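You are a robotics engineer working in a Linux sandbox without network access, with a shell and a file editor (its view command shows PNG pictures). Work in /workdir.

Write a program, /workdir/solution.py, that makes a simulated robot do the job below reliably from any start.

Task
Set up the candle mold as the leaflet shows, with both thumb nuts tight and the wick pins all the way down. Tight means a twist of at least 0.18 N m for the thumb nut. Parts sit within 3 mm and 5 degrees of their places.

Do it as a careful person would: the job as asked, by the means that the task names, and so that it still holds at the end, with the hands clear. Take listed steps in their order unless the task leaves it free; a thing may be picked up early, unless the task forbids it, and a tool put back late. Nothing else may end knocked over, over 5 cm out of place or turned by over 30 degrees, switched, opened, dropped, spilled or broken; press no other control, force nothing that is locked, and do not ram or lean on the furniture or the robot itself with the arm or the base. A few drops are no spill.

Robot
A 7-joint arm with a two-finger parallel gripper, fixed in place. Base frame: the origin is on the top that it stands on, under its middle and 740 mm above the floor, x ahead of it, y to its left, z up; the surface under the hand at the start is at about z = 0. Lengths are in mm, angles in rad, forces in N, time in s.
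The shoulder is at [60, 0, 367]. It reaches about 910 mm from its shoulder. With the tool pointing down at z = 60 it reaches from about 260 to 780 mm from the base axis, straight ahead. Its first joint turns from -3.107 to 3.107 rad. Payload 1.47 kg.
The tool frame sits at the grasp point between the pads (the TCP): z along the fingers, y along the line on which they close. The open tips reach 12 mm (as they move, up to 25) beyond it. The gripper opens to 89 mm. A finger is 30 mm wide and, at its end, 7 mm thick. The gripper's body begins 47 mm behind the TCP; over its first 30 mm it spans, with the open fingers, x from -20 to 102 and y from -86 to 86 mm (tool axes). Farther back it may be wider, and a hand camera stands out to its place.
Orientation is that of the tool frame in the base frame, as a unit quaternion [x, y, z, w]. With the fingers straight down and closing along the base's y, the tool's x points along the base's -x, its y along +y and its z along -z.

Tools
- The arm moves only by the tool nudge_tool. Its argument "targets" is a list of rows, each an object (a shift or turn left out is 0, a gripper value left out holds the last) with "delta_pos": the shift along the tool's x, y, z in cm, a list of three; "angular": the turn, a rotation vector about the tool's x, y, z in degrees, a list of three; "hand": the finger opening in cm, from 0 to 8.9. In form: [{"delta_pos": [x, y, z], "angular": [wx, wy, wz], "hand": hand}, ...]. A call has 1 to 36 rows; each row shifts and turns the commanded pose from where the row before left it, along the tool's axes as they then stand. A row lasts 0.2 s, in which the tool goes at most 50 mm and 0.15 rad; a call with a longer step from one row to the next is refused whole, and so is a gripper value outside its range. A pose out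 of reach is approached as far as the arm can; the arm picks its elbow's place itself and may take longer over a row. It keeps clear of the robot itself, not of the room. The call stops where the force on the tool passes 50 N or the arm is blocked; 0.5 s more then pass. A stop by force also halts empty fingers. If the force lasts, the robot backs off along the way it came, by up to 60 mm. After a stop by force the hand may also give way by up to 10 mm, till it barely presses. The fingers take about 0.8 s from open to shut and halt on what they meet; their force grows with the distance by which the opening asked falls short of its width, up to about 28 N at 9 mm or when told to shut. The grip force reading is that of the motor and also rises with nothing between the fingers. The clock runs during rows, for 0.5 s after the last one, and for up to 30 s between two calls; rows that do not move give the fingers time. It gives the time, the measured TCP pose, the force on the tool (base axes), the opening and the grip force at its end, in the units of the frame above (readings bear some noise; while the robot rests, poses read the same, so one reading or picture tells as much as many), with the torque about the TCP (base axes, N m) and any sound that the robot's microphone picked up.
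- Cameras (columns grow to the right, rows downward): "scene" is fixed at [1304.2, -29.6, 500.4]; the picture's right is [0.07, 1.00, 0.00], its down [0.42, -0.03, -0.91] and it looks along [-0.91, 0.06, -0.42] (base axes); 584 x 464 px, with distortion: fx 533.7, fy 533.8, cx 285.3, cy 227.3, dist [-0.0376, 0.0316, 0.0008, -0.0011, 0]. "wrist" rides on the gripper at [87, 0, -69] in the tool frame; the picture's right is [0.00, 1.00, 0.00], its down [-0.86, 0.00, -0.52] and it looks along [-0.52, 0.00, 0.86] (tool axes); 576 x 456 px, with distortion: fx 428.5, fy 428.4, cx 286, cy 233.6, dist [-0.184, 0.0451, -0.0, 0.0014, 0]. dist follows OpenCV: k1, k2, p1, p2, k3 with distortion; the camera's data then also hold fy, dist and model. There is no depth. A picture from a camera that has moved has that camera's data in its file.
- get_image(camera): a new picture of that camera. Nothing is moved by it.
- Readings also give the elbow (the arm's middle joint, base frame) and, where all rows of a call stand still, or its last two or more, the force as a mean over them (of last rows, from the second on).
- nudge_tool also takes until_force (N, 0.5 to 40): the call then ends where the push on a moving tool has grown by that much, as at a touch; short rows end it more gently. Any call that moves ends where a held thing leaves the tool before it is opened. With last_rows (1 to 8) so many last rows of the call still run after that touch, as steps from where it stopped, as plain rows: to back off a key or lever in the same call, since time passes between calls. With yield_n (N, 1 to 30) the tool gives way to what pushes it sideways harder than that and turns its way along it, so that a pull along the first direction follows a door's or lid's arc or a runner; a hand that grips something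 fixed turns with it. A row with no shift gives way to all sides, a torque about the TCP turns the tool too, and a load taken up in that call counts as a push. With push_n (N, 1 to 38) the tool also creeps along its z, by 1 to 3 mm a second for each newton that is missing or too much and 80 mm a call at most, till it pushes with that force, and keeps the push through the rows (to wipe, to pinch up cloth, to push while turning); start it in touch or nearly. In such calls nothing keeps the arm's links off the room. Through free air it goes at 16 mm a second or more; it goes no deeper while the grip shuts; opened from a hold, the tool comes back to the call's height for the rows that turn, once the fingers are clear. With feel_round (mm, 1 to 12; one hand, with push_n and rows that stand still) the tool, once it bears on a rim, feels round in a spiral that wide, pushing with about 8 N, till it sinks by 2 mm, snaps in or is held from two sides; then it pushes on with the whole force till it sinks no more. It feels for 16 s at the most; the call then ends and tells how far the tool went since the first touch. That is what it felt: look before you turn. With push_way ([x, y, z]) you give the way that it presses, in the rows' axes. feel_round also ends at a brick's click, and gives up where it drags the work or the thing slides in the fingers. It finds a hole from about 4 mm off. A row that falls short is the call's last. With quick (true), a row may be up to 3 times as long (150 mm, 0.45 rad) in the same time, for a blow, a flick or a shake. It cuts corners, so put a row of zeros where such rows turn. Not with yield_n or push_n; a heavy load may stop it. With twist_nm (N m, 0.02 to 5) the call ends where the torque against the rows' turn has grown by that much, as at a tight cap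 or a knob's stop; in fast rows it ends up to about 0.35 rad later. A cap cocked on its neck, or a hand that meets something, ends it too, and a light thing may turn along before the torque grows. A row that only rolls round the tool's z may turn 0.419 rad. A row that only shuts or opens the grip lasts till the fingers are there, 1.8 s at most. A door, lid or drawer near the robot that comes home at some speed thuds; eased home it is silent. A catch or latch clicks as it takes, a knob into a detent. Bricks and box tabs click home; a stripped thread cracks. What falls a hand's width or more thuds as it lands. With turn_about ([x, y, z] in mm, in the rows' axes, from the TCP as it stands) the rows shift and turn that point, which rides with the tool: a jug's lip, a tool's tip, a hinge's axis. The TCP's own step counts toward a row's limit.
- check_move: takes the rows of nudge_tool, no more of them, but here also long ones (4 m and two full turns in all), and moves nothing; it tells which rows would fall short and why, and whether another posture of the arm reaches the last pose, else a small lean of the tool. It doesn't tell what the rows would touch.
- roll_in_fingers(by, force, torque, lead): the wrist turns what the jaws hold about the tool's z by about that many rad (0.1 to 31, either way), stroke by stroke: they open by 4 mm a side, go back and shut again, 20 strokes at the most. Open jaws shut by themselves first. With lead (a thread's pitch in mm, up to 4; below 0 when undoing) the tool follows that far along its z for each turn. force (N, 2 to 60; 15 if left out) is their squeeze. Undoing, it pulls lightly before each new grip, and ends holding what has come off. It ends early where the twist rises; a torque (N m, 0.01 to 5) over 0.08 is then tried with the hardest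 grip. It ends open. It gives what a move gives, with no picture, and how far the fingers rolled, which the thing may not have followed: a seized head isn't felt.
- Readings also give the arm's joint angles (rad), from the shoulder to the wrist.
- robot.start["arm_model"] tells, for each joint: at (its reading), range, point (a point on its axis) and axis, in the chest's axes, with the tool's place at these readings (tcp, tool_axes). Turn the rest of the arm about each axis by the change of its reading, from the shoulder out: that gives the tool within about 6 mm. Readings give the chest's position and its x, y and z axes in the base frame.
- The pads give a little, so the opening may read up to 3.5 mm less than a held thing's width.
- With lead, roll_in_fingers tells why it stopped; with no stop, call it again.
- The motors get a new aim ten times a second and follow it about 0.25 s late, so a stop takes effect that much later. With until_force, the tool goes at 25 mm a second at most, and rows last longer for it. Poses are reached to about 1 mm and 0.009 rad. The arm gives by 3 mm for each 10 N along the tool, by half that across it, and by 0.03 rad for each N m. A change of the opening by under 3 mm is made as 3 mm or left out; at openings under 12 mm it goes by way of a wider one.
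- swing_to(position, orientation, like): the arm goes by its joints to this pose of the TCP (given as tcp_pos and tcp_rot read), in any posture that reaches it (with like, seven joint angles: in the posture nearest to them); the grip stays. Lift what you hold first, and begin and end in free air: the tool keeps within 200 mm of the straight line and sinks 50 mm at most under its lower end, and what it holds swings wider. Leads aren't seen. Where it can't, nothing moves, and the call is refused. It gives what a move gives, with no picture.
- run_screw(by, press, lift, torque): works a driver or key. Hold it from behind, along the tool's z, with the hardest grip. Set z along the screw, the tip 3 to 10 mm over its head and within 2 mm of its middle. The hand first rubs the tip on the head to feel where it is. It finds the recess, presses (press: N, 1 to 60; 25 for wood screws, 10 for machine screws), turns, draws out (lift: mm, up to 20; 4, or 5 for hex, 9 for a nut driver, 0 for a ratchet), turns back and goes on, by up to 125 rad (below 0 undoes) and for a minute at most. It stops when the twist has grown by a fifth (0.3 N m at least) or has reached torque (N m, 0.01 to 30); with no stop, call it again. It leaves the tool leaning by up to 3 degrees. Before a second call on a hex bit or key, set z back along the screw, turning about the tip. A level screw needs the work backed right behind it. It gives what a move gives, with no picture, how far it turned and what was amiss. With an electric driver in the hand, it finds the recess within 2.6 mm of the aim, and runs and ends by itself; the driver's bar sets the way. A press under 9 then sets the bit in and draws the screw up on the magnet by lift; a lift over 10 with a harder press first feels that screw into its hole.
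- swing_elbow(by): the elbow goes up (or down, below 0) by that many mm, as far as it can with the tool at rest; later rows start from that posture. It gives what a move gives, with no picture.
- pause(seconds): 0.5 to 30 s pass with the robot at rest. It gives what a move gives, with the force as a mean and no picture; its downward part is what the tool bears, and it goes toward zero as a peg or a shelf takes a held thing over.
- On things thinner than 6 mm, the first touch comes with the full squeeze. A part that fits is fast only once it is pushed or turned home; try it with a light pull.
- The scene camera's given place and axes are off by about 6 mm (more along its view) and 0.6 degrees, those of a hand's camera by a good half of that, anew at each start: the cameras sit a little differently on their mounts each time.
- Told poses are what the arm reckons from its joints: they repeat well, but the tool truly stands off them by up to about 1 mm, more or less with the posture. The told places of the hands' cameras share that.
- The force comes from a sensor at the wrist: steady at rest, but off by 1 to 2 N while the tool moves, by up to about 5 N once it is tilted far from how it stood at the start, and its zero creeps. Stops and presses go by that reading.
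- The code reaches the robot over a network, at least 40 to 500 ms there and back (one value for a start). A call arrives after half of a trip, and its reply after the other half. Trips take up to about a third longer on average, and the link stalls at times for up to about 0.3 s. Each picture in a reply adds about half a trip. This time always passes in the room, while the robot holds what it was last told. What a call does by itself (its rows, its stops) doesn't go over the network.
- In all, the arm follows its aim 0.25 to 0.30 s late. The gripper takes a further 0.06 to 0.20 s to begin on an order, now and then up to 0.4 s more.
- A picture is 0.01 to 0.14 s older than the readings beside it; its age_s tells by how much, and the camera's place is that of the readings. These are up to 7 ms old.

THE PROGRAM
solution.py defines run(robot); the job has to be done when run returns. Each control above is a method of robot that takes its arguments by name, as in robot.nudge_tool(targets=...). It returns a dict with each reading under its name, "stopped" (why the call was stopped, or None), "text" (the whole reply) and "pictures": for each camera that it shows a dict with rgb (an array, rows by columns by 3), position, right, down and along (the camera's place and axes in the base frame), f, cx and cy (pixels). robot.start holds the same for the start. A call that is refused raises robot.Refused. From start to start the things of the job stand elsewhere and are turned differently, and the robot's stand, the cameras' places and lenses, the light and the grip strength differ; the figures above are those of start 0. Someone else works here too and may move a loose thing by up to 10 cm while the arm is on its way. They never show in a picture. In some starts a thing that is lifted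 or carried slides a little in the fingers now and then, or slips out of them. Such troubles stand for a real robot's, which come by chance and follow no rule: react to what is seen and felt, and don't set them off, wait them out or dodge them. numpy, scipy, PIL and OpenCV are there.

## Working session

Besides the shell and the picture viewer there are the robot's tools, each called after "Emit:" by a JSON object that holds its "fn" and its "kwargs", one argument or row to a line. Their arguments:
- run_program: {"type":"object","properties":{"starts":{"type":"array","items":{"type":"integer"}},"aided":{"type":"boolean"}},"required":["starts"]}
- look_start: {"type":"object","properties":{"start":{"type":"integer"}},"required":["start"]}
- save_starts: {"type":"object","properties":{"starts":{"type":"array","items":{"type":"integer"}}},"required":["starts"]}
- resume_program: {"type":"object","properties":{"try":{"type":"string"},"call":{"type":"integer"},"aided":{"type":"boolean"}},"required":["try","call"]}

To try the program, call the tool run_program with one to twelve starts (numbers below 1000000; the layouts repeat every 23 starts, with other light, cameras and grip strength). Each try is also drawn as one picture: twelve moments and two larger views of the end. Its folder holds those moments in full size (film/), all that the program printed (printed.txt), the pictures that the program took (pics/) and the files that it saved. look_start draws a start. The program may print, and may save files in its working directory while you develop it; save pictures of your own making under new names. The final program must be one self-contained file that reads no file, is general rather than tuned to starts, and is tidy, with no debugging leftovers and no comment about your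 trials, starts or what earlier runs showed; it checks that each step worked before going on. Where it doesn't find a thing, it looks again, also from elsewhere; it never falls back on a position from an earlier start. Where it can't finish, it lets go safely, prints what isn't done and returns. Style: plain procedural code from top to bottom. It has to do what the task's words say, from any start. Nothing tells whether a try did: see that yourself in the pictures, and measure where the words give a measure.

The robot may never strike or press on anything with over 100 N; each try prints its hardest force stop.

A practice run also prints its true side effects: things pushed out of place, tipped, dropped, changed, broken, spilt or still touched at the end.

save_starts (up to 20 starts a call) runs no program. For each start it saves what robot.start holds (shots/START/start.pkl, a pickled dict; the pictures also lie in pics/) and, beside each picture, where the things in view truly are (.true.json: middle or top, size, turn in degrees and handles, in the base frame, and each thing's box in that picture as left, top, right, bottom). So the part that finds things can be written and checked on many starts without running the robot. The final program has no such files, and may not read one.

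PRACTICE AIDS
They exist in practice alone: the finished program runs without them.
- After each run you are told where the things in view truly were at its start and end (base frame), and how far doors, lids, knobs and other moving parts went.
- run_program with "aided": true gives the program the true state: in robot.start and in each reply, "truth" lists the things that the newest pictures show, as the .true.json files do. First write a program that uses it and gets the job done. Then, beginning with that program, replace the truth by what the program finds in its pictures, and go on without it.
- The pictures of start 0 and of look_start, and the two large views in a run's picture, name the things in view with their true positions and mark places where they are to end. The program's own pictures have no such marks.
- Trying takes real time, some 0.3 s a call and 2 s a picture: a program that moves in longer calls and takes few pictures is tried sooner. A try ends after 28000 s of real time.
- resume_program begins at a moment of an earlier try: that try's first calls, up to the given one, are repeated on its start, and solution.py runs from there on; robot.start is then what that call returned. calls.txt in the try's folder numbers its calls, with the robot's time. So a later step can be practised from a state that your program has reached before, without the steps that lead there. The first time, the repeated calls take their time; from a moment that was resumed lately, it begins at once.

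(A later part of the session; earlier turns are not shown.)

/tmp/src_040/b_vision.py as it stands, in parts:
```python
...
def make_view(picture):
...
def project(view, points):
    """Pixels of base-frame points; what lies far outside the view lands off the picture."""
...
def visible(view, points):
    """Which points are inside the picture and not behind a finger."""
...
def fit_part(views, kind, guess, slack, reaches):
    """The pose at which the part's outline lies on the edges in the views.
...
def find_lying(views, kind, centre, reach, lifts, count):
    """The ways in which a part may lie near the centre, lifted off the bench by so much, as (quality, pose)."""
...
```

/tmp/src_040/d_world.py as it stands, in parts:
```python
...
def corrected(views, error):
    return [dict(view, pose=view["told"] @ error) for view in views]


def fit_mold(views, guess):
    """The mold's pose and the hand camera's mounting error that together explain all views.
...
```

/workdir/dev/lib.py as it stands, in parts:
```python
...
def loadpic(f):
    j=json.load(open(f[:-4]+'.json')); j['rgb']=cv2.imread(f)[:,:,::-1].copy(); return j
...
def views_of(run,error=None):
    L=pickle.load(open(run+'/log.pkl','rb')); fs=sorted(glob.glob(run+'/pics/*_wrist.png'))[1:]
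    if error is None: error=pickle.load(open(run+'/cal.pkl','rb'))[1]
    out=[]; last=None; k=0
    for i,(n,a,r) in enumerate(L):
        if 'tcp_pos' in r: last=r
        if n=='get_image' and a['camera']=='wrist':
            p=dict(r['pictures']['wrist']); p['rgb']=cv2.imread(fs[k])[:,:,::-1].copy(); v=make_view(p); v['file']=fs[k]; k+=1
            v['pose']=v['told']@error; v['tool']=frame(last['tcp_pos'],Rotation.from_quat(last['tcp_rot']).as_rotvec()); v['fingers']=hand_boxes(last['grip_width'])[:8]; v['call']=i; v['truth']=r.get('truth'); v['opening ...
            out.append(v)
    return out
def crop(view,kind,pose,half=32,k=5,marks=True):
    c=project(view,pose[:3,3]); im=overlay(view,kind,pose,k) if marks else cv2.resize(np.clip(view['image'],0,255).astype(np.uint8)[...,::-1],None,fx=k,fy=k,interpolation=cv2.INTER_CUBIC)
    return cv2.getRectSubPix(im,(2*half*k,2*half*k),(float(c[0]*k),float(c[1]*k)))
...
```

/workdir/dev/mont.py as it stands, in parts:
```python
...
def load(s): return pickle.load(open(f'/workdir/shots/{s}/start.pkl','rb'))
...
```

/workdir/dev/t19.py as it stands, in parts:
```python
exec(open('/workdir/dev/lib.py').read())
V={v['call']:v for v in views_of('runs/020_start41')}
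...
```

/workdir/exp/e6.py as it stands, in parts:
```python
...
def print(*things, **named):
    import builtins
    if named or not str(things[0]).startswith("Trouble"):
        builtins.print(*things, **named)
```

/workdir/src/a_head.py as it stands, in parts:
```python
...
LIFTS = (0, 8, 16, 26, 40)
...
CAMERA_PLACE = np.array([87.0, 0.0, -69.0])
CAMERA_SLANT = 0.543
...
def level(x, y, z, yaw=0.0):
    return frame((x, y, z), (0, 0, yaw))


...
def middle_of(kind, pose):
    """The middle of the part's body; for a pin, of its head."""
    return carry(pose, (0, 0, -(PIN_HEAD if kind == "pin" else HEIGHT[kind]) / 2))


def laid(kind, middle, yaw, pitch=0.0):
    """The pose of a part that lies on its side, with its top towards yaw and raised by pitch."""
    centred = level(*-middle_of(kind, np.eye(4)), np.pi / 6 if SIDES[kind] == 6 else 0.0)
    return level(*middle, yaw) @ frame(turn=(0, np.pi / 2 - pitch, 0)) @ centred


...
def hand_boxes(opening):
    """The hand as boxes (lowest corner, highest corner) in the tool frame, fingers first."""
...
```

Emit:
{"fn": "run_program", "kwargs": {
  "starts": [165,166,167,168,169,170,171,172,173,174,175,176]
}}

```text
start 165: the program ran to its end; ended at 1046 s after 385 calls; force stops 0; side effects: none; picture: runs/040_start165/film.png
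truly, at the start (base frame, mm): round mold tube middle [284.0, 791.0, 33.0], turned -165.0 degrees; square mold tube middle [387.0, 415.0, 33.0], turned 115.0 degrees; hexagonal mold tube middle [189.0, 570.0, 33.0], turned -61.0 degrees; wick bridge middle [154.0, 334.0, 7.0], turned -56.0 degrees; wick pin middle [334.0, 203.0, 59.0], turned -90.0 degrees; wick pin middle [333.0, 151.0, 59.0], turned -90.0 degrees; wick pin middle [334.0, 98.0, 59.0], turned -90.0 degrees; thumb nut middle [433.0, 197.0, 8.0], turned -49.0 degrees; thumb nut middle [450.0, 257.0, 8.0], turned 55.0 degrees; leaflet middle [560.0, 553.0, 133.0], turned -85.0 degrees
truly, at the end (base frame, mm): round mold tube middle [293.0, 522.0, 49.0], turned -180.0 degrees; square mold tube middle [293.0, 450.0, 49.0], turned 180.0 degrees; hexagonal mold tube middle [293.0, 378.0, 49.0], turned -30.0 degrees; wick bridge middle [293.0, 450.0, 89.0], turned -90.0 degrees; wick pin middle [293.0, 378.0, 69.0], turned -72.0 degrees; wick pin middle [294.0, 522.0, 69.0], turned -65.0 degrees; wick pin middle [293.0, 450.0, 69.0], turned -28.0 degrees; thumb nut middle [293.0, 325.0, 103.0], turned 41.0 degrees; thumb nut middle [293.0, 575.0, 103.0], turned 152.0 degrees; leaflet middle [560.0, 553.0, 133.0], turned -85.0 degrees
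truly, parts that move: kitchen scale tare button slides from 0 (shut) to 2 (open) mm: -0 at the start, -0 to -0 on the way, -0 at the end
Trouble: the fingers did not close on the round tube
Trouble: a move was stopped: stopped in row 3: the held thing left the tool; the commanded pose is now the measured one
Trouble: a move was stopped: stopped in row 3: the held thing left the tool; the commanded pose is now the measured one
The mold is set up.

start 166: the program ran to its end; ended at 837 s after 316 calls; force stops 0; side effects: none; picture: runs/040_start166/film.png
truly, at the start (base frame, mm): round mold tube middle [330.0, 685.0, 33.0], turned -117.0 degrees; square mold tube middle [417.0, 526.0, 33.0], turned -39.0 degrees; hexagonal mold tube middle [334.0, 588.0, 33.0], turned -166.0 degrees; wick bridge middle [121.0, 389.0, 7.0], turned -100.0 degrees; wick pin middle [334.0, 103.0, 59.0], turned -90.0 degrees; wick pin middle [333.0, 51.0, 59.0], turned -90.0 degrees; wick pin middle [334.0, -2.0, 59.0], turned -90.0 degrees; thumb nut middle [400.0, 60.0, 8.0], turned -108.0 degrees; thumb nut middle [377.0, 204.0, 8.0], turned 48.0 degrees; leaflet middle [575.0, 258.0, 133.0], turned -97.0 degrees; kitchen scale middle [565.0, -170.0, 9.0], turned -100.0 degrees; kitchen scale tare button middle [471.0, -209.0, 19.0], slid to -0.0 (shut 0.0, open 2.0)
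truly, at the end (base frame, mm): round mold tube middle [293.0, 422.0, 49.0], turned -132.0 degrees; square mold tube middle [293.0, 350.0, 49.0], turned 0.0 degrees; hexagonal mold tube middle [293.0, 278.0, 49.0], turned -150.0 degrees; wick bridge middle [293.0, 351.0, 89.0], turned -90.0 degrees; wick pin middle [294.0, 279.0, 69.0], turned -64.0 degrees; wick pin middle [294.0, 351.0, 69.0], turned -56.0 degrees; wick pin middle [294.0, 423.0, 69.0], turned -26.0 degrees; thumb nut middle [293.0, 225.0, 103.0], turned 29.0 degrees; thumb nut middle [293.0, 475.0, 103.0], turned 102.0 degrees; leaflet middle [575.0, 258.0, 133.0], turned -97.0 degrees
truly, parts that move: kitchen scale tare button slides from 0 (shut) to 2 (open) mm: -0 at the start, -0 to -0 on the way, -0 at the end
The mold is set up.

start 167: the program ran to its end; ended at 1158 s after 475 calls; force stops 0; side effects: none; picture: runs/040_start167/film.png
truly, at the start (base frame, mm): round mold tube middle [259.0, 189.0, 33.0], turned 135.0 degrees; square mold tube middle [313.0, 426.0, 33.0], turned -157.0 degrees; hexagonal mold tube middle [47.0, 303.0, 33.0], turned 169.0 degrees; wick bridge middle [601.0, 128.0, 7.0], turned 153.0 degrees; wick pin middle [597.0, 334.0, 59.0], turned 0.0 degrees; wick pin middle [649.0, 333.0, 59.0], turned 0.0 degrees; wick pin middle [702.0, 334.0, 59.0], turned 0.0 degrees; thumb nut middle [410.0, 439.0, 8.0], turned -23.0 degrees; thumb nut middle [468.0, 463.0, 8.0], turned -116.0 degrees; leaflet middle [385.0, 608.0, 133.0], turned -1.0 degrees
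truly, at the end (base frame, mm): round mold tube middle [278.0, 293.0, 49.0], turned 135.0 degrees; square mold tube middle [350.0, 293.0, 49.0], turned -180.0 degrees; hexagonal mold tube middle [422.0, 293.0, 49.0], turned 60.0 degrees; wick bridge middle [350.0, 293.0, 89.0], turned -180.0 degrees; wick pin middle [279.0, 293.0, 69.0], turned 6.0 degrees; wick pin middle [351.0, 293.0, 69.0], turned 15.0 degrees; wick pin middle [423.0, 293.0, 69.0], turned 15.0 degrees; thumb nut middle [225.0, 293.0, 103.0], turned 11.0 degrees; thumb nut middle [475.0, 293.0, 103.0], turned 110.0 degrees; leaflet middle [385.0, 608.0, 133.0], turned -1.0 degrees
truly, parts that move: kitchen scale tare button slides from 0 (shut) to 2 (open) mm: -0 at the start, -0 to -0 on the way, -0 at the end
Trouble: the fingers did not close on the second nut
Trouble: a move was stopped: stopped in row 4: the held thing left the tool; the commanded pose is now the measured one
Trouble: a swing was stopped: the held thing left the tool; the commanded pose is now the measured one
The mold is set up.

start 168: the program ran to its end; ended at 957 s after 340 calls; force stops 0; side effects: none; picture: runs/040_start168/film.png
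truly, at the start (base frame, mm): round mold tube middle [101.0, 767.0, 33.0], turned 54.0 degrees; square mold tube middle [408.0, 538.0, 33.0], turned 88.0 degrees; hexagonal mold tube middle [104.0, 654.0, 33.0], turned 156.0 degrees; wick bridge middle [214.0, 518.0, 7.0], turned -87.0 degrees; wick pin middle [334.0, 303.0, 59.0], turned -90.0 degrees; wick pin middle [334.0, 251.0, 59.0], turned -90.0 degrees; wick pin middle [334.0, 198.0, 59.0], turned -90.0 degrees; thumb nut middle [443.0, 399.0, 8.0], turned 116.0 degrees; thumb nut middle [154.0, 428.0, 8.0], turned -143.0 degrees; leaflet middle [611.0, 451.0, 133.0], turned -88.0 degrees
truly, at the end (base frame, mm): round mold tube middle [293.0, 622.0, 49.0], turned 39.0 degrees; square mold tube middle [293.0, 550.0, 49.0], turned 90.0 degrees; hexagonal mold tube middle [293.0, 478.0, 49.0], turned 150.0 degrees; wick bridge middle [294.0, 551.0, 89.0], turned -90.0 degrees; wick pin middle [294.0, 479.0, 69.0], turned -65.0 degrees; wick pin middle [294.0, 623.0, 69.0], turned -60.0 degrees; wick pin middle [294.0, 551.0, 69.0], turned -67.0 degrees; thumb nut middle [293.0, 675.0, 103.0], turned 157.0 degrees; thumb nut middle [293.0, 425.0, 103.0], turned -150.0 degrees; leaflet middle [611.0, 451.0, 133.0], turned -88.0 degrees
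truly, parts that move: kitchen scale tare button slides from 0 (shut) to 2 (open) mm: -0 at the start, -0 to -0 on the way, -0 at the end
The mold is set up.

start 169: the program ran to its end; ended at 994 s after 404 calls; force stops 0; side effects: none; picture: runs/040_start169/film.png
truly, at the start (base frame, mm): round mold tube middle [248.0, 764.0, 33.0], turned 138.0 degrees; square mold tube middle [106.0, 708.0, 33.0], turned -81.0 degrees; hexagonal mold tube middle [347.0, 568.0, 33.0], turned -167.0 degrees; wick bridge middle [65.0, 435.0, 7.0], turned -61.0 degrees; wick pin middle [284.0, 253.0, 59.0], turned -90.0 degrees; wick pin middle [284.0, 201.0, 59.0], turned -90.0 degrees; wick pin middle [284.0, 148.0, 59.0], turned -90.0 degrees; thumb nut middle [328.0, 432.0, 8.0], turned 113.0 degrees; thumb nut middle [341.0, 155.0, 8.0], turned 54.0 degrees
truly, at the end (base frame, mm): round mold tube middle [243.0, 572.0, 49.0], turned 138.0 degrees; square mold tube middle [243.0, 500.0, 49.0], turned -90.0 degrees; hexagonal mold tube middle [243.0, 428.0, 49.0], turned -150.0 degrees; wick bridge middle [244.0, 500.0, 89.0], turned -90.0 degrees; wick pin middle [244.0, 500.0, 69.0], turned -63.0 degrees; wick pin middle [244.0, 572.0, 69.0], turned -52.0 degrees; wick pin middle [243.0, 428.0, 69.0], turned -54.0 degrees; thumb nut middle [243.0, 625.0, 103.0], turned 143.0 degrees; thumb nut middle [243.0, 375.0, 103.0], turned 76.0 degrees; leaflet middle [573.0, 546.0, 133.0], turned -90.0 degrees
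truly, parts that move: kitchen scale tare button slides from 0 (shut) to 2 (open) mm: -0 at the start, -0 to -0 on the way, -0 at the end
Trouble: a swing was stopped: the held thing left the tool; the commanded pose is now the measured one
Trouble: a move was stopped: stopped in row 4: the held thing left the tool; the commanded pose is now the measured one
The mold is set up.

start 170: the program ran to its end; ended at 987 s after 364 calls; force stops 1, the hardest at 50 N; side effects: none; picture: runs/040_start170/film.png
truly, at the start (base frame, mm): round mold tube middle [251.0, 142.0, 33.0], turned -100.0 degrees; square mold tube middle [229.0, 255.0, 33.0], turned -76.0 degrees; hexagonal mold tube middle [267.0, 17.0, 33.0], turned 91.0 degrees; wick bridge middle [465.0, 4.0, 7.0], turned 1.0 degrees; wick pin middle [697.0, 134.0, 59.0], turned 0.0 degrees; wick pin middle [749.0, 133.0, 59.0], turned 0.0 degrees; wick pin middle [802.0, 134.0, 59.0], turned 0.0 degrees; thumb nut middle [693.0, 33.0, 8.0], turned -120.0 degrees; thumb nut middle [667.0, -45.0, 8.0], turned 123.0 degrees; leaflet middle [465.0, 411.0, 133.0], turned 3.0 degrees
truly, at the end (base frame, mm): round mold tube middle [378.0, 93.0, 49.0], turned -100.0 degrees; square mold tube middle [450.0, 93.0, 49.0], turned -90.0 degrees; hexagonal mold tube middle [522.0, 93.0, 49.0], turned 120.0 degrees; wick bridge middle [450.0, 93.0, 89.0], turned 0.0 degrees; wick pin middle [378.0, 94.0, 69.0], turned 7.0 degrees; wick pin middle [450.0, 94.0, 69.0], turned 0.0 degrees; wick pin middle [522.0, 93.0, 69.0], turned -1.0 degrees; thumb nut middle [575.0, 93.0, 103.0], turned -148.0 degrees; thumb nut middle [325.0, 93.0, 103.0], turned 137.0 degrees; leaflet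 middle [465.0, 411.0, 133.0], turned 3.0 degrees
The mold is set up.

start 171: the program ran to its end; ended at 1001 s after 375 calls; force stops 0; side effects: none; picture: runs/040_start171/film.png
truly, at the start (base frame, mm): round mold tube middle [336.0, 309.0, 33.0], turned 135.0 degrees; square mold tube middle [104.0, 342.0, 33.0], turned -59.0 degrees; hexagonal mold tube middle [214.0, 316.0, 33.0], turned 70.0 degrees; wick bridge middle [303.0, -30.0, 7.0], turned -161.0 degrees; wick pin middle [597.0, 234.0, 59.0], turned 0.0 degrees; wick pin middle [649.0, 233.0, 59.0], turned 0.0 degrees; wick pin middle [702.0, 234.0, 59.0], turned 0.0 degrees; thumb nut middle [717.0, 82.0, 8.0], turned 179.0 degrees; thumb nut middle [426.0, 287.0, 8.0], turned 59.0 degrees; leaflet middle [431.0, 481.0, 133.0], turned 5.0 degrees
truly, at the end (base frame, mm): round mold tube middle [278.0, 193.0, 49.0], turned 135.0 degrees; square mold tube middle [350.0, 193.0, 49.0], turned 180.0 degrees; hexagonal mold tube middle [422.0, 193.0, 49.0], turned 60.0 degrees; wick bridge middle [350.0, 193.0, 89.0], turned 180.0 degrees; wick pin middle [278.0, 192.0, 69.0], turned 29.0 degrees; wick pin middle [350.0, 192.0, 69.0], turned 14.0 degrees; wick pin middle [423.0, 192.0, 69.0], turned 13.0 degrees; thumb nut middle [475.0, 193.0, 103.0], turned -126.0 degrees; thumb nut middle [225.0, 193.0, 103.0], turned 91.0 degrees; leaflet middle [431.0, 481.0, 133.0], turned 5.0 degrees
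Trouble: the fingers did not close on the first nut
The mold is set up.

start 172: the program ran to its end; ended at 959 s after 377 calls; force stops 0; side effects: none; picture: runs/040_start172/film.png
truly, at the start (base frame, mm): round mold tube middle [118.0, 276.0, 33.0], turned 87.0 degrees; square mold tube middle [84.0, 363.0, 33.0], turned -82.0 degrees; hexagonal mold tube middle [243.0, 378.0, 33.0], turned -137.0 degrees; wick bridge middle [497.0, 116.0, 7.0], turned 6.0 degrees; wick pin middle [597.0, 334.0, 59.0], turned 0.0 degrees; wick pin middle [649.0, 333.0, 59.0], turned 0.0 degrees; wick pin middle [702.0, 334.0, 59.0], turned 0.0 degrees; thumb nut middle [664.0, 398.0, 8.0], turned 32.0 degrees; thumb nut middle [563.0, 195.0, 8.0], turned -125.0 degrees; leaflet middle [351.0, 577.0, 133.0], turned 1.0 degrees
truly, at the end (base frame, mm): round mold tube middle [278.0, 293.0, 49.0], turned 56.0 degrees; square mold tube middle [350.0, 293.0, 49.0], turned 180.0 degrees; hexagonal mold tube middle [422.0, 293.0, 49.0], turned 120.0 degrees; wick bridge middle [350.0, 294.0, 89.0], turned 0.0 degrees; wick pin middle [278.0, 294.0, 69.0], turned 23.0 degrees; wick pin middle [350.0, 294.0, 69.0], turned 15.0 degrees; wick pin middle [422.0, 294.0, 69.0], turned 15.0 degrees; thumb nut middle [475.0, 293.0, 103.0], turned 153.0 degrees; thumb nut middle [225.0, 293.0, 103.0], turned 9.0 degrees; leaflet middle [351.0, 577.0, 133.0], turned 1.0 degrees
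Trouble: a move was stopped: stopped in row 4: the held thing left the tool; the commanded pose is now the measured one
The mold is set up.

start 173: the program ran to its end; ended at 881 s after 338 calls; force stops 0; side effects: none; picture: runs/040_start173/film.png
truly, at the start (base frame, mm): round mold tube middle [304.0, 722.0, 33.0], turned -57.0 degrees; square mold tube middle [395.0, 610.0, 33.0], turned 140.0 degrees; hexagonal mold tube middle [192.0, 603.0, 33.0], turned -21.0 degrees; wick bridge middle [92.0, 413.0, 7.0], turned 72.0 degrees; wick pin middle [334.0, 203.0, 59.0], turned -90.0 degrees; wick pin middle [333.0, 151.0, 59.0], turned -90.0 degrees; wick pin middle [334.0, 98.0, 59.0], turned -90.0 degrees; thumb nut middle [407.0, 167.0, 8.0], turned -6.0 degrees; thumb nut middle [227.0, 60.0, 8.0], turned 161.0 degrees
truly, at the end (base frame, mm): round mold tube middle [293.0, 522.0, 49.0], turned -72.0 degrees; square mold tube middle [293.0, 450.0, 49.0], turned 180.0 degrees; hexagonal mold tube middle [293.0, 378.0, 49.0], turned -30.0 degrees; wick bridge middle [293.0, 450.0, 89.0], turned 90.0 degrees; wick pin middle [293.0, 378.0, 69.0], turned -66.0 degrees; wick pin middle [294.0, 522.0, 69.0], turned -57.0 degrees; wick pin middle [294.0, 451.0, 69.0], turned -63.0 degrees; thumb nut middle [293.0, 575.0, 103.0], turned 62.0 degrees; thumb nut middle [293.0, 325.0, 103.0], turned 179.0 degrees; leaflet middle [601.0, 465.0, 133.0], turned -93.0 degrees
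The mold is set up.

start 174: the program ran to its end; ended at 1023 s after 375 calls; force stops 0; side effects: none; picture: runs/040_start174/film.png
truly, at the start (base frame, mm): round mold tube middle [171.0, 247.0, 33.0], turned 179.0 degrees; square mold tube middle [456.0, 395.0, 33.0], turned 61.0 degrees; hexagonal mold tube middle [301.0, 442.0, 33.0], turned -61.0 degrees; wick bridge middle [340.0, 104.0, 7.0], turned 126.0 degrees; wick pin middle [647.0, 334.0, 59.0], turned 0.0 degrees; wick pin middle [699.0, 333.0, 59.0], turned 0.0 degrees; wick pin middle [752.0, 334.0, 59.0], turned 0.0 degrees; thumb nut middle [673.0, 440.0, 8.0], turned -41.0 degrees; thumb nut middle [545.0, 458.0, 8.0], turned 4.0 degrees; leaflet middle [347.0, 606.0, 133.0], turned 0.0 degrees; milk pan middle [-100.0, 565.0, 49.0], turned 160.0 degrees
truly, at the end (base frame, mm): round mold tube middle [328.0, 293.0, 49.0], turned 164.0 degrees; square mold tube middle [400.0, 293.0, 49.0], turned 0.0 degrees; hexagonal mold tube middle [472.0, 293.0, 49.0], turned -60.0 degrees; wick bridge middle [401.0, 293.0, 89.0], turned 180.0 degrees; wick pin middle [329.0, 294.0, 69.0], turned 13.0 degrees; wick pin middle [401.0, 294.0, 69.0], turned 13.0 degrees; wick pin middle [473.0, 293.0, 69.0], turned 62.0 degrees; thumb nut middle [525.0, 293.0, 103.0], turned 22.0 degrees; thumb nut middle [275.0, 293.0, 103.0], turned 51.0 degrees; leaflet middle [347.0, 606.0, 133.0], turned 0.0 degrees
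truly, parts that move: kitchen scale tare button slides from 0 (shut) to 2 (open) mm: -0 at the start, -0 to -0 on the way, -0 at the end
Trouble: the fingers did not close on the square tube
The mold is set up.

start 175: the program ran to its end; ended at 861 s after 373 calls; force stops 0; side effects: none; picture: runs/040_start175/film.png
truly, at the start (base frame, mm): round mold tube middle [309.0, 141.0, 33.0], turned 4.0 degrees; square mold tube middle [376.0, -101.0, 33.0], turned -51.0 degrees; hexagonal mold tube middle [548.0, 15.0, 33.0], turned 118.0 degrees; wick bridge middle [473.0, -314.0, 7.0], turned 127.0 degrees; wick pin middle [658.0, -186.0, 59.0], turned -45.0 degrees; wick pin middle [695.0, -223.0, 59.0], turned -45.0 degrees; wick pin middle [733.0, -260.0, 59.0], turned -45.0 degrees; thumb nut middle [613.0, -55.0, 8.0], turned -121.0 degrees; thumb nut middle [721.0, -67.0, 8.0], turned -91.0 degrees; leaflet middle [594.0, 183.0, 133.0], turned -46.0 degrees; milk pan middle [293.0, 506.0, 49.0], turned 115.0 degrees
truly, at the end (base frame, mm): round mold tube middle [403.0, 10.0, 49.0], turned -26.0 degrees; square mold tube middle [455.0, -40.0, 49.0], turned -45.0 degrees; hexagonal mold tube middle [506.0, -91.0, 49.0], turned -165.0 degrees; wick bridge middle [456.0, -40.0, 89.0], turned 135.0 degrees; wick pin middle [405.0, 11.0, 69.0], turned -41.0 degrees; wick pin middle [456.0, -40.0, 69.0], turned -32.0 degrees; wick pin middle [507.0, -91.0, 69.0], turned -31.0 degrees; thumb nut middle [366.0, 48.0, 103.0], turned 5.0 degrees; thumb nut middle [543.0, -129.0, 103.0], turned -20.0 degrees; leaflet middle [594.0, 183.0, 133.0], turned -46.0 degrees
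The mold is set up.

start 176: the program ran to its end; ended at 1068 s after 602 calls; force stops 0; side effects: none; picture: runs/040_start176/film.png
truly, at the start (base frame, mm): round mold tube middle [95.0, 616.0, 33.0], turned -168.0 degrees; square mold tube middle [356.0, 704.0, 33.0], turned 51.0 degrees; hexagonal mold tube middle [114.0, 760.0, 33.0], turned -170.0 degrees; wick bridge middle [164.0, 495.0, 7.0], turned -89.0 degrees; wick pin middle [284.0, 253.0, 59.0], turned -90.0 degrees; wick pin middle [284.0, 201.0, 59.0], turned -90.0 degrees; wick pin middle [284.0, 148.0, 59.0], turned -90.0 degrees; thumb nut middle [328.0, 398.0, 8.0], turned 38.0 degrees; thumb nut middle [4.0, 428.0, 8.0], turned -134.0 degrees
truly, at the end (base frame, mm): round mold tube middle [244.0, 572.0, 49.0], turned 176.0 degrees; square mold tube middle [244.0, 500.0, 49.0], turned 90.0 degrees; hexagonal mold tube middle [307.0, 367.0, 32.0], turned -164.0 degrees; wick bridge middle [123.0, 399.0, 7.0], turned -90.0 degrees; wick pin middle [284.0, 253.0, 59.0], turned -90.0 degrees; wick pin middle [284.0, 201.0, 59.0], turned -90.0 degrees; wick pin middle [284.0, 148.0, 59.0], turned -90.0 degrees; thumb nut middle [329.0, 399.0, 8.0], turned 38.0 degrees; thumb nut middle [4.0, 428.0, 8.0], turned -134.0 degrees; leaflet middle [531.0, 489.0, 133.0], turned -83.0 degrees
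truly, parts that move: kitchen scale tare button slides from 0 (shut) to 2 (open) mm: -0 at the start, -0 to -0 on the way, -0 at the end
Trouble: a move was stopped: stopped in row 4: the held thing left the tool; the commanded pose is now the measured one
Trouble: the hexagonal tube was not found
Trouble: the hexagonal tube was not found
Trouble: the hexagonal tube was not found
Trouble: the hexagonal tube was not found
Trouble: the hexagonal tube was not found
Trouble: the hexagonal tube was not found
Trouble: the hexagonal tube was not found
Not done: standing the hexagonal tube on its plug; checking the tubes; laying the bridge over the studs; starting the first nut on its stud; starting the second nut on its stud; tightening the nuts; pushing the first pin down; pushing the second pin down; pushing the third pin down; taking the hand away
```

View /workdir/runs/040_start176/film.png

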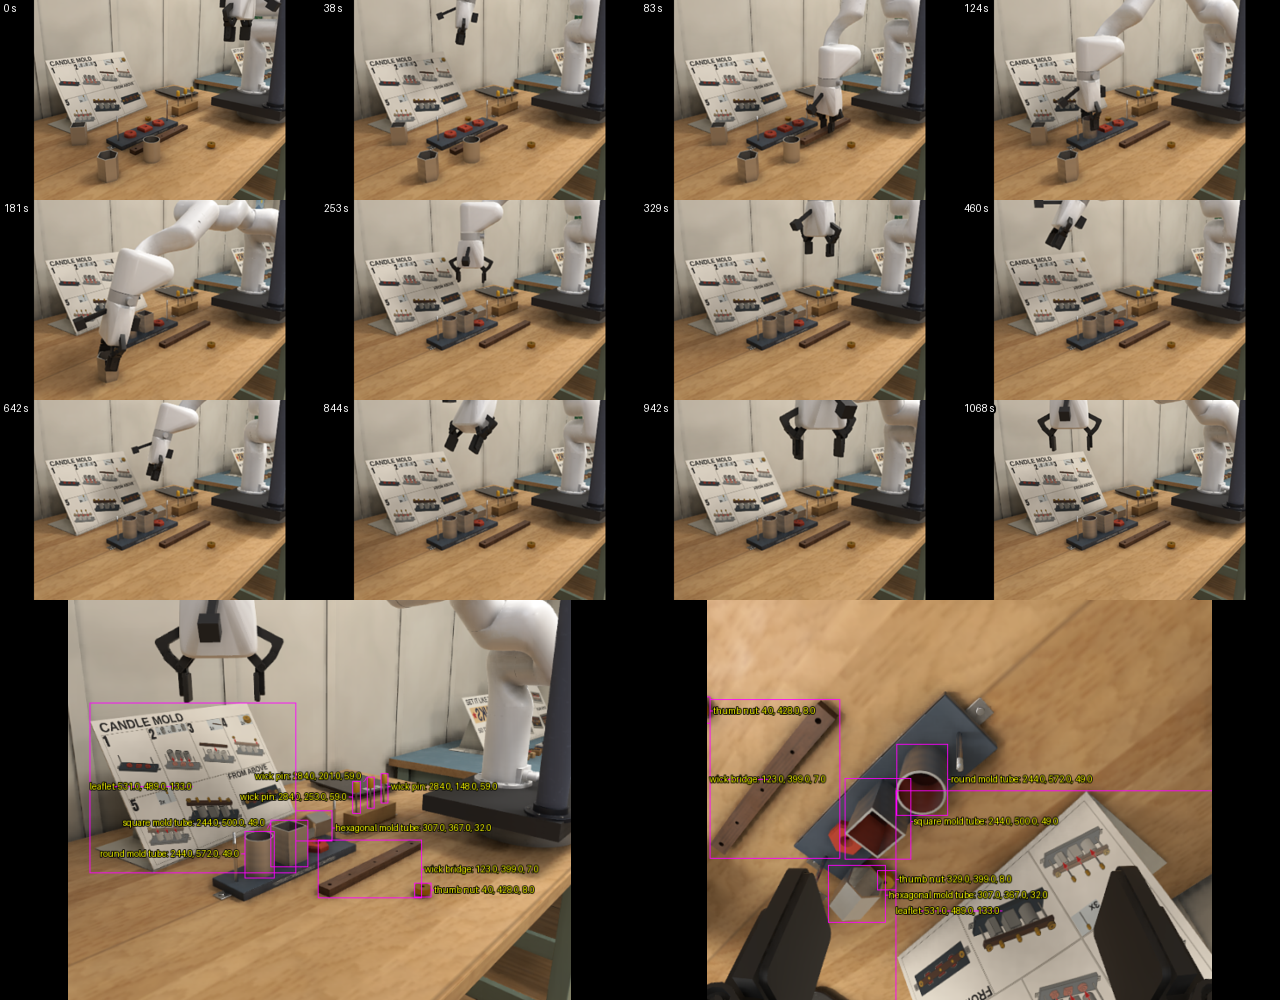

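```bash
cd /workdir && ls runs/040_start176 runs/040_start176/pics | head -80; sed -n '95,175p' runs/040_start176/calls.txt | tr '\n' ';'
```

```text
runs/040_start176:
calls.txt
film
film.png
pics
printed.txt
solution.py

runs/040_start176/pics:
000_scene.json
000_scene.png
000_wrist.json
000_wrist.png
007_wrist.json
007_wrist.png
011_wrist.json
011_wrist.png
013_wrist.json
013_wrist.png
016_wrist.json
016_wrist.png
018_wrist.json
018_wrist.png
024_wrist.json
024_wrist.png
028_wrist.json
028_wrist.png
032_wrist.json
032_wrist.png
035_wrist.json
035_wrist.png
040_wrist.json
040_wrist.png
046_wrist.json
046_wrist.png
052_wrist.json
052_wrist.png
056_wrist.json
056_wrist.png
065_wrist.json
065_wrist.png
071_wrist.json
071_wrist.png
077_wrist.json
077_wrist.png
082_wrist.json
082_wrist.png
087_wrist.json
087_wrist.png
092_wrist.json
092_wrist.png
098_wrist.json
098_wrist.png
104_wrist.json
104_wrist.png
110_wrist.json
110_wrist.png
114_wrist.json
114_wrist.png
119_wrist.json
119_wrist.png
125_wrist.json
125_wrist.png
135_wrist.json
135_wrist.png
140_wrist.json
140_wrist.png
143_wrist.json
143_wrist.png
146_wrist.json
146_wrist.png
150_wrist.json
150_wrist.png
153_wrist.json
153_wrist.png
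157_wrist.json
157_wrist.png
160_wrist.json
160_wrist.png
163_wrist.json
95 169.4 s swing_to;96 171.3 s nudge_tool;97 171.5 s check_move;98 171.7 s get_image;99 173.7 s nudge_tool;100 181.2 s nudge_tool;101 182.1 s nudge_tool;102 183.9 s nudge_tool;103 184.3 s get_image;104 185.7 s nudge_tool;105 187.2 s nudge_tool;106 189.7 s swing_to;107 190.9 s nudge_tool;108 192.2 s nudge_tool;109 193.6 s nudge_tool;110 195.5 s swing_to;111 196.8 s nudge_tool;112 197.0 s get_image;113 198.8 s nudge_tool;114 200.3 s swing_to;115 201.6 s nudge_tool;116 201.8 s get_image;117 204.0 s swing_to;118 206.0 s nudge_tool;119 206.2 s get_image;120 207.8 s swing_to;121 209.1 s nudge_tool;122 209.3 s get_image;123 211.8 s swing_to;124 213.9 s nudge_tool;125 214.0 s get_image;126 221.5 s swing_to;127 222.8 s nudge_tool;128 223.0 s get_image;129 224.7 s swing_to;130 226.0 s nudge_tool;131 226.2 s get_image;132 228.5 s swing_to;133 230.6 s nudge_tool;134 230.8 s get_image;135 232.7 s swing_to;136 234.0 s nudge_tool;137 234.2 s get_image;138 236.2 s swing_to;139 238.3 s nudge_tool;140 238.5 s get_image;141 240.5 s swing_to;142 241.8 s nudge_tool;143 242.0 s get_image;144 250.5 s nudge_tool;145 252.6 s swing_to;146 253.9 s nudge_tool;147 254.1 s get_image;148 257.5 s swing_to;149 258.8 s nudge_tool;150 258.9 s get_image;151 261.9 s swing_to;152 263.2 s nudge_tool;153 263.4 s get_image;154 267.9 s swing_to;155 269.2 s nudge_tool;156 269.4 s get_image;157 271.7 s swing_to;158 273.0 s nudge_tool;159 273.2 s get_image;160 274.8 s swing_to;161 276.1 s nudge_tool;162 276.2 s get_image;163 279.0 s swing_to;164 280.3 s nudge_tool;165 280.4 s get_image;166 290.3 s swing_to;167 291.6 s nudge_tool;168 291.8 s get_image;169 294.6 s swing_to;170 295.9 s nudge_tool;171 296.0 s get_image;172 297.8 s swing_to;173 299.1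 s nudge_tool;174 299.2 s get_image;175 301.6 s swing_to;
```

```bash
cd /workdir && cat runs/040_start176/pics/150_wrist.json; cat dev/mont.py; cat > /tmp/t45.py <<'EOF'
exec(open('/workdir/dev/lib.py').read())
run='runs/040_start176'
fs=sorted(glob.glob(run+'/pics/*_wrist.png'))[1:]
V=[]
for f in fs:
    v=make_view(loadpic(f)); v['file']=f; v['n']=int(f.split('/')[-1][:3]); V.append(v)
mold,err,fit=fit_mold(V[:5],level(243,500,0,-np.pi/2)); print(mold,fit)
V=corrected(V,err)
for v in V:
    cam=np.eye(4); cam[:3,3]=CAMERA_PLACE; cam[:3,:3]=np.array([[0,1,0],[-np.cos(CAMERA_SLANT),0,-np.sin(CAMERA_SLANT)],[-np.sin(CAMERA_SLANT),0,np.cos(CAMERA_SLANT)]]).T
    v['tool']=v['told']@np.linalg.inv(cam); v['fingers']=hand_boxes(89)[:8]
pickle.dump((mold,err,V),open('/tmp/176.pkl','wb'))
T=np.array([307,367,32.]); ims=[]
for v in V:
    if 125<v['n']<330:
        d=np.linalg.norm(v['pose'][:3,3]-T); s=visible(v,T[None])[0]
        print(v['n'],round(d),s)
        if s and d<520:
            c=project(v,T); im=cv2.getRectSubPix(np.clip(v['image'],0,255).astype(np.uint8)[...,::-1].copy(),(int(90000/d),)*2,(float(c[0]),float(c[1]))); im=cv2.resize(im,(300,300),interpolation=cv2.INTER_CUBIC); cv2.putText(im,f"{v['n']} {d:.0f}",(4,18),0,.6,(0,255,0),2); ims.append(im)
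ims=ims[:16]; ims+= [ims[0]*0]*(-len(ims)%4)
cv2.imwrite('view/t45.png',np.vstack([np.hstack(ims[i:i+4]) for i in range(0,len(ims),4)]))
EOF
python3 /tmp/t45.py | tr '\n' ';'
```

```text
{"position": [131.0, 546.3, 377.8], "right": [0.9914, -0.1303, 0.0035], "down": [-0.1135, -0.8492, 0.5157], "along": [-0.0642, -0.5117, -0.8568], "f": 428.5, "cx": 286.0, "cy": 233.6, "fy": 428.4, "dist": [-0.184, 0.0451, -0.0, 0.0014, 0], "model": "radial", "age_s": 0.048}import pickle,numpy as np,cv2,sys
def load(s): return pickle.load(open(f'/workdir/shots/{s}/start.pkl','rb'))
def tile(ims,cols,w=584,h=464):
    rows=(len(ims)+cols-1)//cols
    M=np.zeros((rows*h,cols*w,3),np.uint8)
    for i,im in enumerate(ims):
        M[(i//cols)*h:(i//cols+1)*h,(i%cols)*w:(i%cols+1)*w]=cv2.resize(im,(w,h),interpolation=cv2.INTER_AREA)
    return M
if __name__=='__main__':
  for cam in ['scene','wrist']:
    for k,rg in enumerate([range(0,12),range(12,24)]):
        ims=[]
        for s in rg:
            im=load(s)['pictures'][cam]['rgb'][:,:,::-1].copy()
            cv2.putText(im,str(s),(5,25),0,0.9,(0,255,0),2)
            ims.append(im)
        cv2.imwrite(f'view/m_{cam}{k}.png',tile(ims,4,500,397))
[[ -0.     1.     0.   242.69]; [ -1.    -0.     0.   500.64]; [  0.     0.     1.     0.  ]; [  0.     0.     0.     1.  ]] 0.9590361445783132;135 329 True;140 556 False;143 517 False;146 407 True;150 429 True;153 408 True;157 371 False;160 561 False;163 616 False;167 559 False;170 433 True;175 261 True;178 273 True;181 267 True;185 472 True;188 480 True;191 372 False;194 496 False;198 664 True;201 559 True;204 408 True;207 544 True;212 329 True;216 556 False;219 517 False;222 408 True;226 428 True;229 408 True;232 371 False;236 560 False;239 617 False;242 559 False;245 433 True;250 262 True;253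 272 True;256 267 True;259 472 True;263 480 True;266 372 False;269 495 False;273 664 True;276 559 True;279 408 True;282 544 True;287 265 True;290 263 True;293 262 True;297 330 True;301 555 False;305 517 False;308 407 True;311 429 True;314 408 True;317 371 False;321 560 False;324 616 False;327 559 False;
```

View /workdir/view/t45.png

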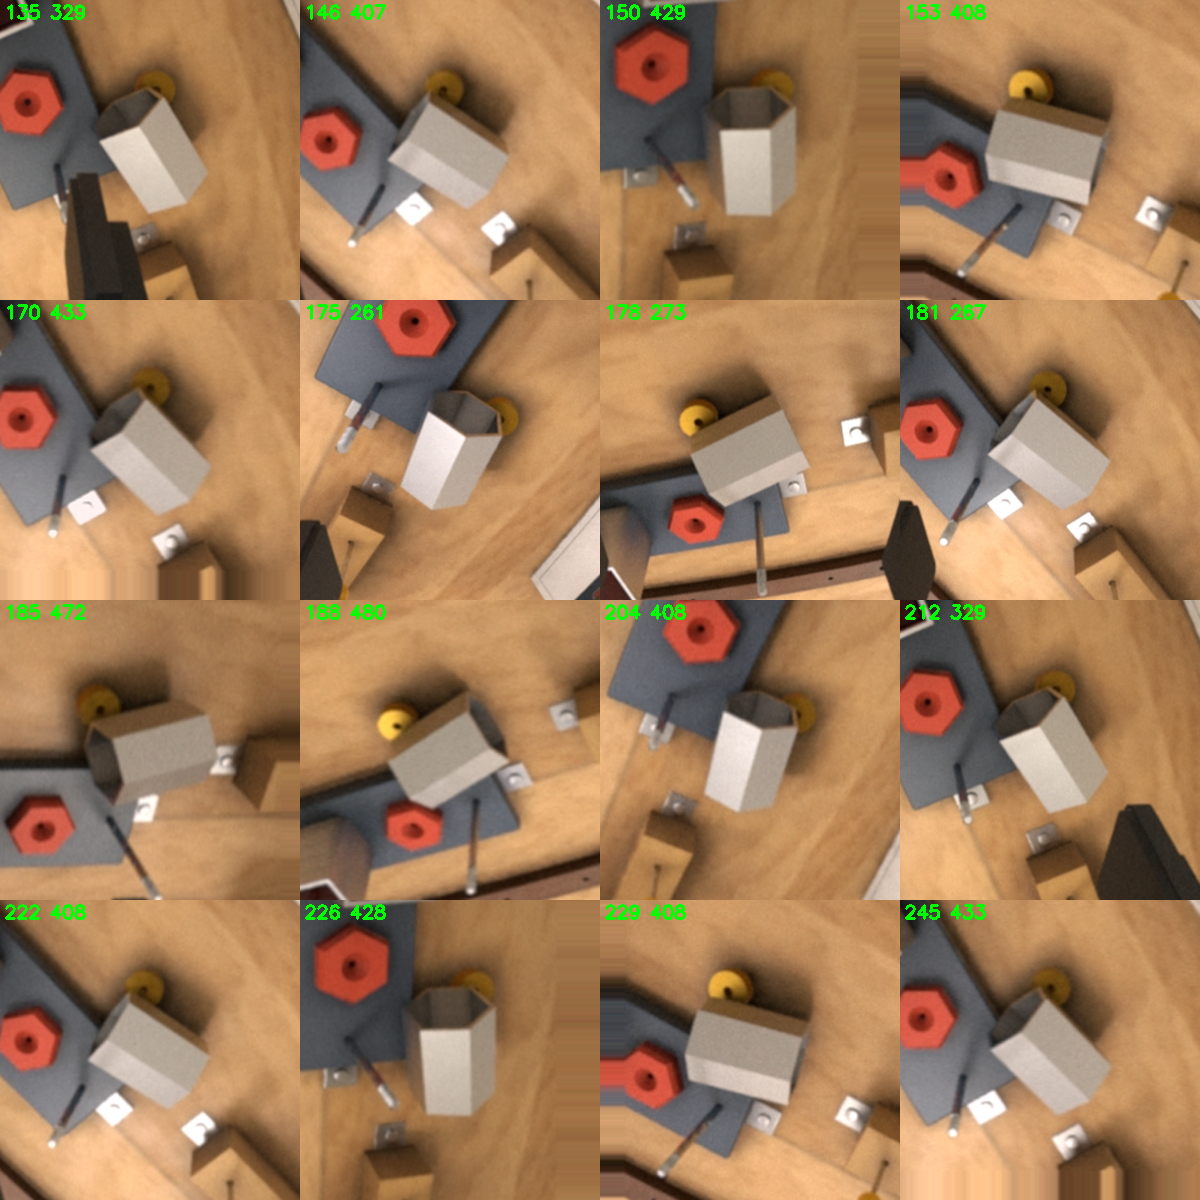

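```bash
cd /workdir && cat > /tmp/t46.py <<'EOF'
exec(open('/workdir/dev/lib.py').read())
mold,err,V=pickle.load(open('/tmp/176.pkl','rb')); V={v['n']:v for v in V}
kind='hexagonal tube'; T=np.array([307,367,24.5])
def show(w): return [(round(float(q),2),middle_of(kind,p).round().tolist(),p[:3,2].round(2).tolist(),p[2,:2].round(2).tolist()) for q,p in w[:2]]
for pair in ((175,178),(175,181),(178,181)):
    t=time.time(); print(pair,show(find_lying([V[n] for n in pair],kind,T,45,LIFTS,1)),time.time()-t)
for n in (135,146,150,153,170,185,188,204):
    print(n,show(find_lying([V[n]],kind,mold[:2,3],480,[0],4)))
LYING=np.array([8.0, 30.0, 30.0, 0.5, 0.2, 0.3])
print('--- roll free')
for pair in ((175,178),(175,181),(178,181)):
    t=time.time(); print(pair,show(find_lying([V[n] for n in pair],kind,T,45,LIFTS,1)),time.time()-t)
for n in (135,146,150,153,170,185,188,204):
    print(n,show(find_lying([V[n]],kind,mold[:2,3],480,[0],4)))
EOF
python3 /tmp/t46.py
```

```text
(175, 178) [(0.27, [315.0, 369.0, 26.0], [-0.19, 0.98, 0.06], [-0.86, 0.51]), (0.22, [311.0, 369.0, 39.0], [0.31, 0.91, 0.29], [-0.81, 0.5])] 0.9576888084411621
(175, 181) [(0.31, [316.0, 370.0, 22.0], [-0.2, 0.97, 0.13], [-0.84, 0.53]), (0.29, [316.0, 368.0, 22.0], [-0.19, 0.97, 0.16], [-0.83, 0.53])] 0.9851446151733398
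(178, 181) [(0.38, [316.0, 371.0, 22.0], [-0.2, 0.97, 0.14], [-0.84, 0.53]), (0.36, [319.0, 370.0, 33.0], [-0.2, 0.97, 0.12], [-0.85, 0.51])] 0.8858256340026855
135 [(0.3, [223.0, 403.0, 30.0], [-0.02, 0.99, -0.12], [-0.87, 0.48]), (0.24, [272.0, 482.0, 42.0], [0.16, 0.99, 0.03], [-0.85, 0.53])]
146 [(0.43, [468.0, 329.0, 60.0], [-0.12, 0.99, -0.02], [-0.9, 0.43]), (0.3, [115.0, 379.0, 29.0], [0.95, 0.23, -0.21], [-0.85, 0.48])]
150 [(0.53, [330.0, 346.0, 2.0], [-0.14, 0.99, -0.01], [-0.85, 0.53]), (0.41, [204.0, 497.0, 51.0], [0.04, 0.98, -0.18], [-0.88, 0.45])]
153 [(0.6, [323.0, 368.0, 38.0], [-0.19, 0.97, 0.13], [-0.86, 0.5]), (0.47, [233.0, 387.0, 12.0], [0.05, 0.99, 0.11], [-0.85, 0.52])]
170 [(0.32, [229.0, 397.0, 23.0], [-0.06, 0.99, -0.16], [-0.91, 0.39]), (0.29, [137.0, 502.0, 21.0], [0.81, 0.58, -0.09], [-0.88, 0.47])]
185 [(0.49, [499.0, 380.0, 45.0], [-0.15, 0.98, -0.15], [-0.82, 0.55]), (0.34, [159.0, 344.0, 16.0], [0.8, 0.59, 0.09], [-0.86, 0.5])]
188 [(0.43, [458.0, 556.0, 49.0], [-0.15, 0.99, -0.03], [-0.88, 0.47]), (0.39, [243.0, 370.0, 22.0], [-0.0, 0.99, -0.13], [-0.84, 0.52])]
204 [(0.31, [218.0, 403.0, 26.0], [-0.0, 1.0, -0.01], [-0.87, 0.5]), (0.31, [311.0, 369.0, 37.0], [-0.07, 1.0, 0.07], [-0.85, 0.52])]
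--- roll free
(175, 178) [(0.25, [314.0, 369.0, 25.0], [-0.17, 0.98, 0.06], [-0.82, 0.58]), (0.21, [311.0, 369.0, 39.0], [0.31, 0.91, 0.29], [-0.82, 0.5])] 0.9677531719207764
(175, 181) [(0.31, [316.0, 369.0, 22.0], [-0.2, 0.97, 0.13], [-0.83, 0.55]), (0.28, [315.0, 368.0, 23.0], [-0.18, 0.96, 0.19], [-0.79, 0.58])] 0.8885414600372314
(178, 181) [(0.39, [314.0, 370.0, 23.0], [-0.2, 0.97, 0.13], [-0.79, 0.6]), (0.38, [314.0, 370.0, 26.0], [-0.2, 0.97, 0.14], [-0.77, 0.63])] 0.8503456115722656
135 [(0.33, [224.0, 403.0, 29.0], [-0.02, 0.99, -0.13], [-0.89, 0.44]), (0.29, [266.0, 482.0, 40.0], [0.1, 0.99, -0.1], [-0.63, 0.77])]
146 [(0.69, [476.0, 353.0, 8.0], [-0.13, 0.99, 0.06], [-1.0, -0.01]), (0.52, [478.0, 317.0, 12.0], [-0.13, 0.99, -0.04], [-1.0, 0.07])]
150 [(0.47, [256.0, 403.0, 21.0], [0.07, 0.99, -0.11], [-0.8, 0.59]), (0.42, [321.0, 356.0, 10.0], [-0.21, 0.97, 0.11], [-0.66, 0.75])]
153 [(0.51, [319.0, 370.0, 28.0], [-0.2, 0.97, 0.13], [-0.82, 0.56]), (0.44, [132.0, 291.0, 38.0], [0.94, -0.02, -0.34], [-0.9, 0.28])]
170 [(0.53, [233.0, 402.0, 35.0], [-0.02, 1.0, -0.07], [-0.94, 0.34]), (0.28, [135.0, 503.0, 27.0], [0.85, 0.51, -0.13], [-0.9, 0.41])]
185 [(0.54, [498.0, 373.0, 29.0], [-0.15, 0.97, -0.19], [-0.8, 0.57]), (0.47, [161.0, 345.0, 15.0], [0.77, 0.57, 0.28], [-0.74, 0.61])]
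188 [(0.38, [243.0, 370.0, 22.0], [0.01, 0.99, -0.13], [-0.77, 0.62]), (0.35, [448.0, 560.0, 44.0], [-0.15, 0.98, -0.1], [-0.7, 0.71])]
204 [(0.66, [309.0, 368.0, 34.0], [-0.2, 0.97, 0.1], [-0.65, 0.76]), (0.31, [221.0, 401.0, 22.0], [0.02, 1.0, 0.05], [-0.92, 0.38])]
```

```bash
cd /workdir && cat > /tmp/t47.py <<'EOF'
exec(open('/workdir/dev/lib.py').read())
mold,err,V=pickle.load(open('/tmp/176.pkl','rb')); V={v['n']:v for v in V}
kind='hexagonal tube'; T=np.array([307,367,32.])
S=np.array([8.0, 30.0, 30.0, 0.5, 0.2, 0.3])
best=None
for roll in np.arange(-.5,.55,.15):
  for pitch in (0,.15,.3):
    g=laid(kind,T,np.arctan2(.97,-.2),pitch)@level(0,0,0,roll)
    p,q,s=fit_part([V[n] for n in (175,178,181)],kind,g,S,(7,5,3,2))
    print(round(roll,2),pitch,round(q,2),middle_of(kind,p).round(),p[:3,2].round(2),round(np.arctan2(p[2,1],-p[2,0]),2))
    if best is None or q>best[0]: best=q,p
pickle.dump(best[1],open('/tmp/176pose.pkl','wb'))
cv2.imwrite('view/t47.png',np.hstack([crop(V[n],kind,best[1]@level(0,0,-33),110,2) for n in (175,178,181)]))
EOF
python3 /tmp/t47.py
```

```text
-0.5 0 0.91 [307. 368.  32.] [-0.2   0.97  0.12] 0.03
-0.5 0.15 0.91 [307. 368.  32.] [-0.2   0.97  0.12] 0.03
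-0.5 0.3 0.91 [307. 368.  32.] [-0.2   0.97  0.12] 0.03
-0.35 0 0.91 [307. 368.  32.] [-0.2   0.97  0.12] 0.03
-0.35 0.15 0.91 [307. 368.  32.] [-0.2   0.97  0.12] 0.03
-0.35 0.3 0.91 [307. 368.  32.] [-0.2   0.97  0.12] 0.03
-0.2 0 0.91 [307. 368.  32.] [-0.2   0.97  0.12] 0.03
-0.2 0.15 0.91 [307. 368.  32.] [-0.2   0.97  0.12] 0.03
-0.2 0.3 0.91 [307. 368.  32.] [-0.2   0.97  0.12] 0.03
-0.05 0 0.35 [305. 367.  34.] [-0.2   0.97  0.12] 0.53
-0.05 0.15 0.35 [305. 367.  34.] [-0.2   0.97  0.12] 0.53
-0.05 0.3 0.29 [306. 367.  36.] [-0.2   0.97  0.13] 0.54
0.1 0 0.33 [306. 367.  35.] [-0.2   0.97  0.12] 0.53
0.1 0.15 0.34 [306. 367.  36.] [-0.2   0.97  0.12] 0.54
0.1 0.3 0.3 [308. 368.  36.] [-0.2   0.97  0.14] 0.79
0.25 0 0.91 [307. 368.  32.] [-0.2   0.97  0.12] 1.08
0.25 0.15 0.91 [307. 368.  32.] [-0.2   0.97  0.12] 1.08
0.25 0.3 0.92 [307. 368.  32.] [-0.2   0.97  0.12] 1.08
0.4 0 0.91 [307. 368.  32.] [-0.2   0.97  0.12] 1.08
0.4 0.15 0.91 [307. 368.  32.] [-0.2   0.97  0.12] 1.08
0.4 0.3 0.91 [307. 368.  32.] [-0.2   0.97  0.12] 1.08
0.55 0 0.91 [307. 368.  32.] [-0.2   0.97  0.12] 1.08
0.55 0.15 0.91 [307. 368.  32.] [-0.2   0.97  0.12] 1.08
0.55 0.3 0.91 [307. 368.  32.] [-0.2   0.97  0.12] 1.08
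```

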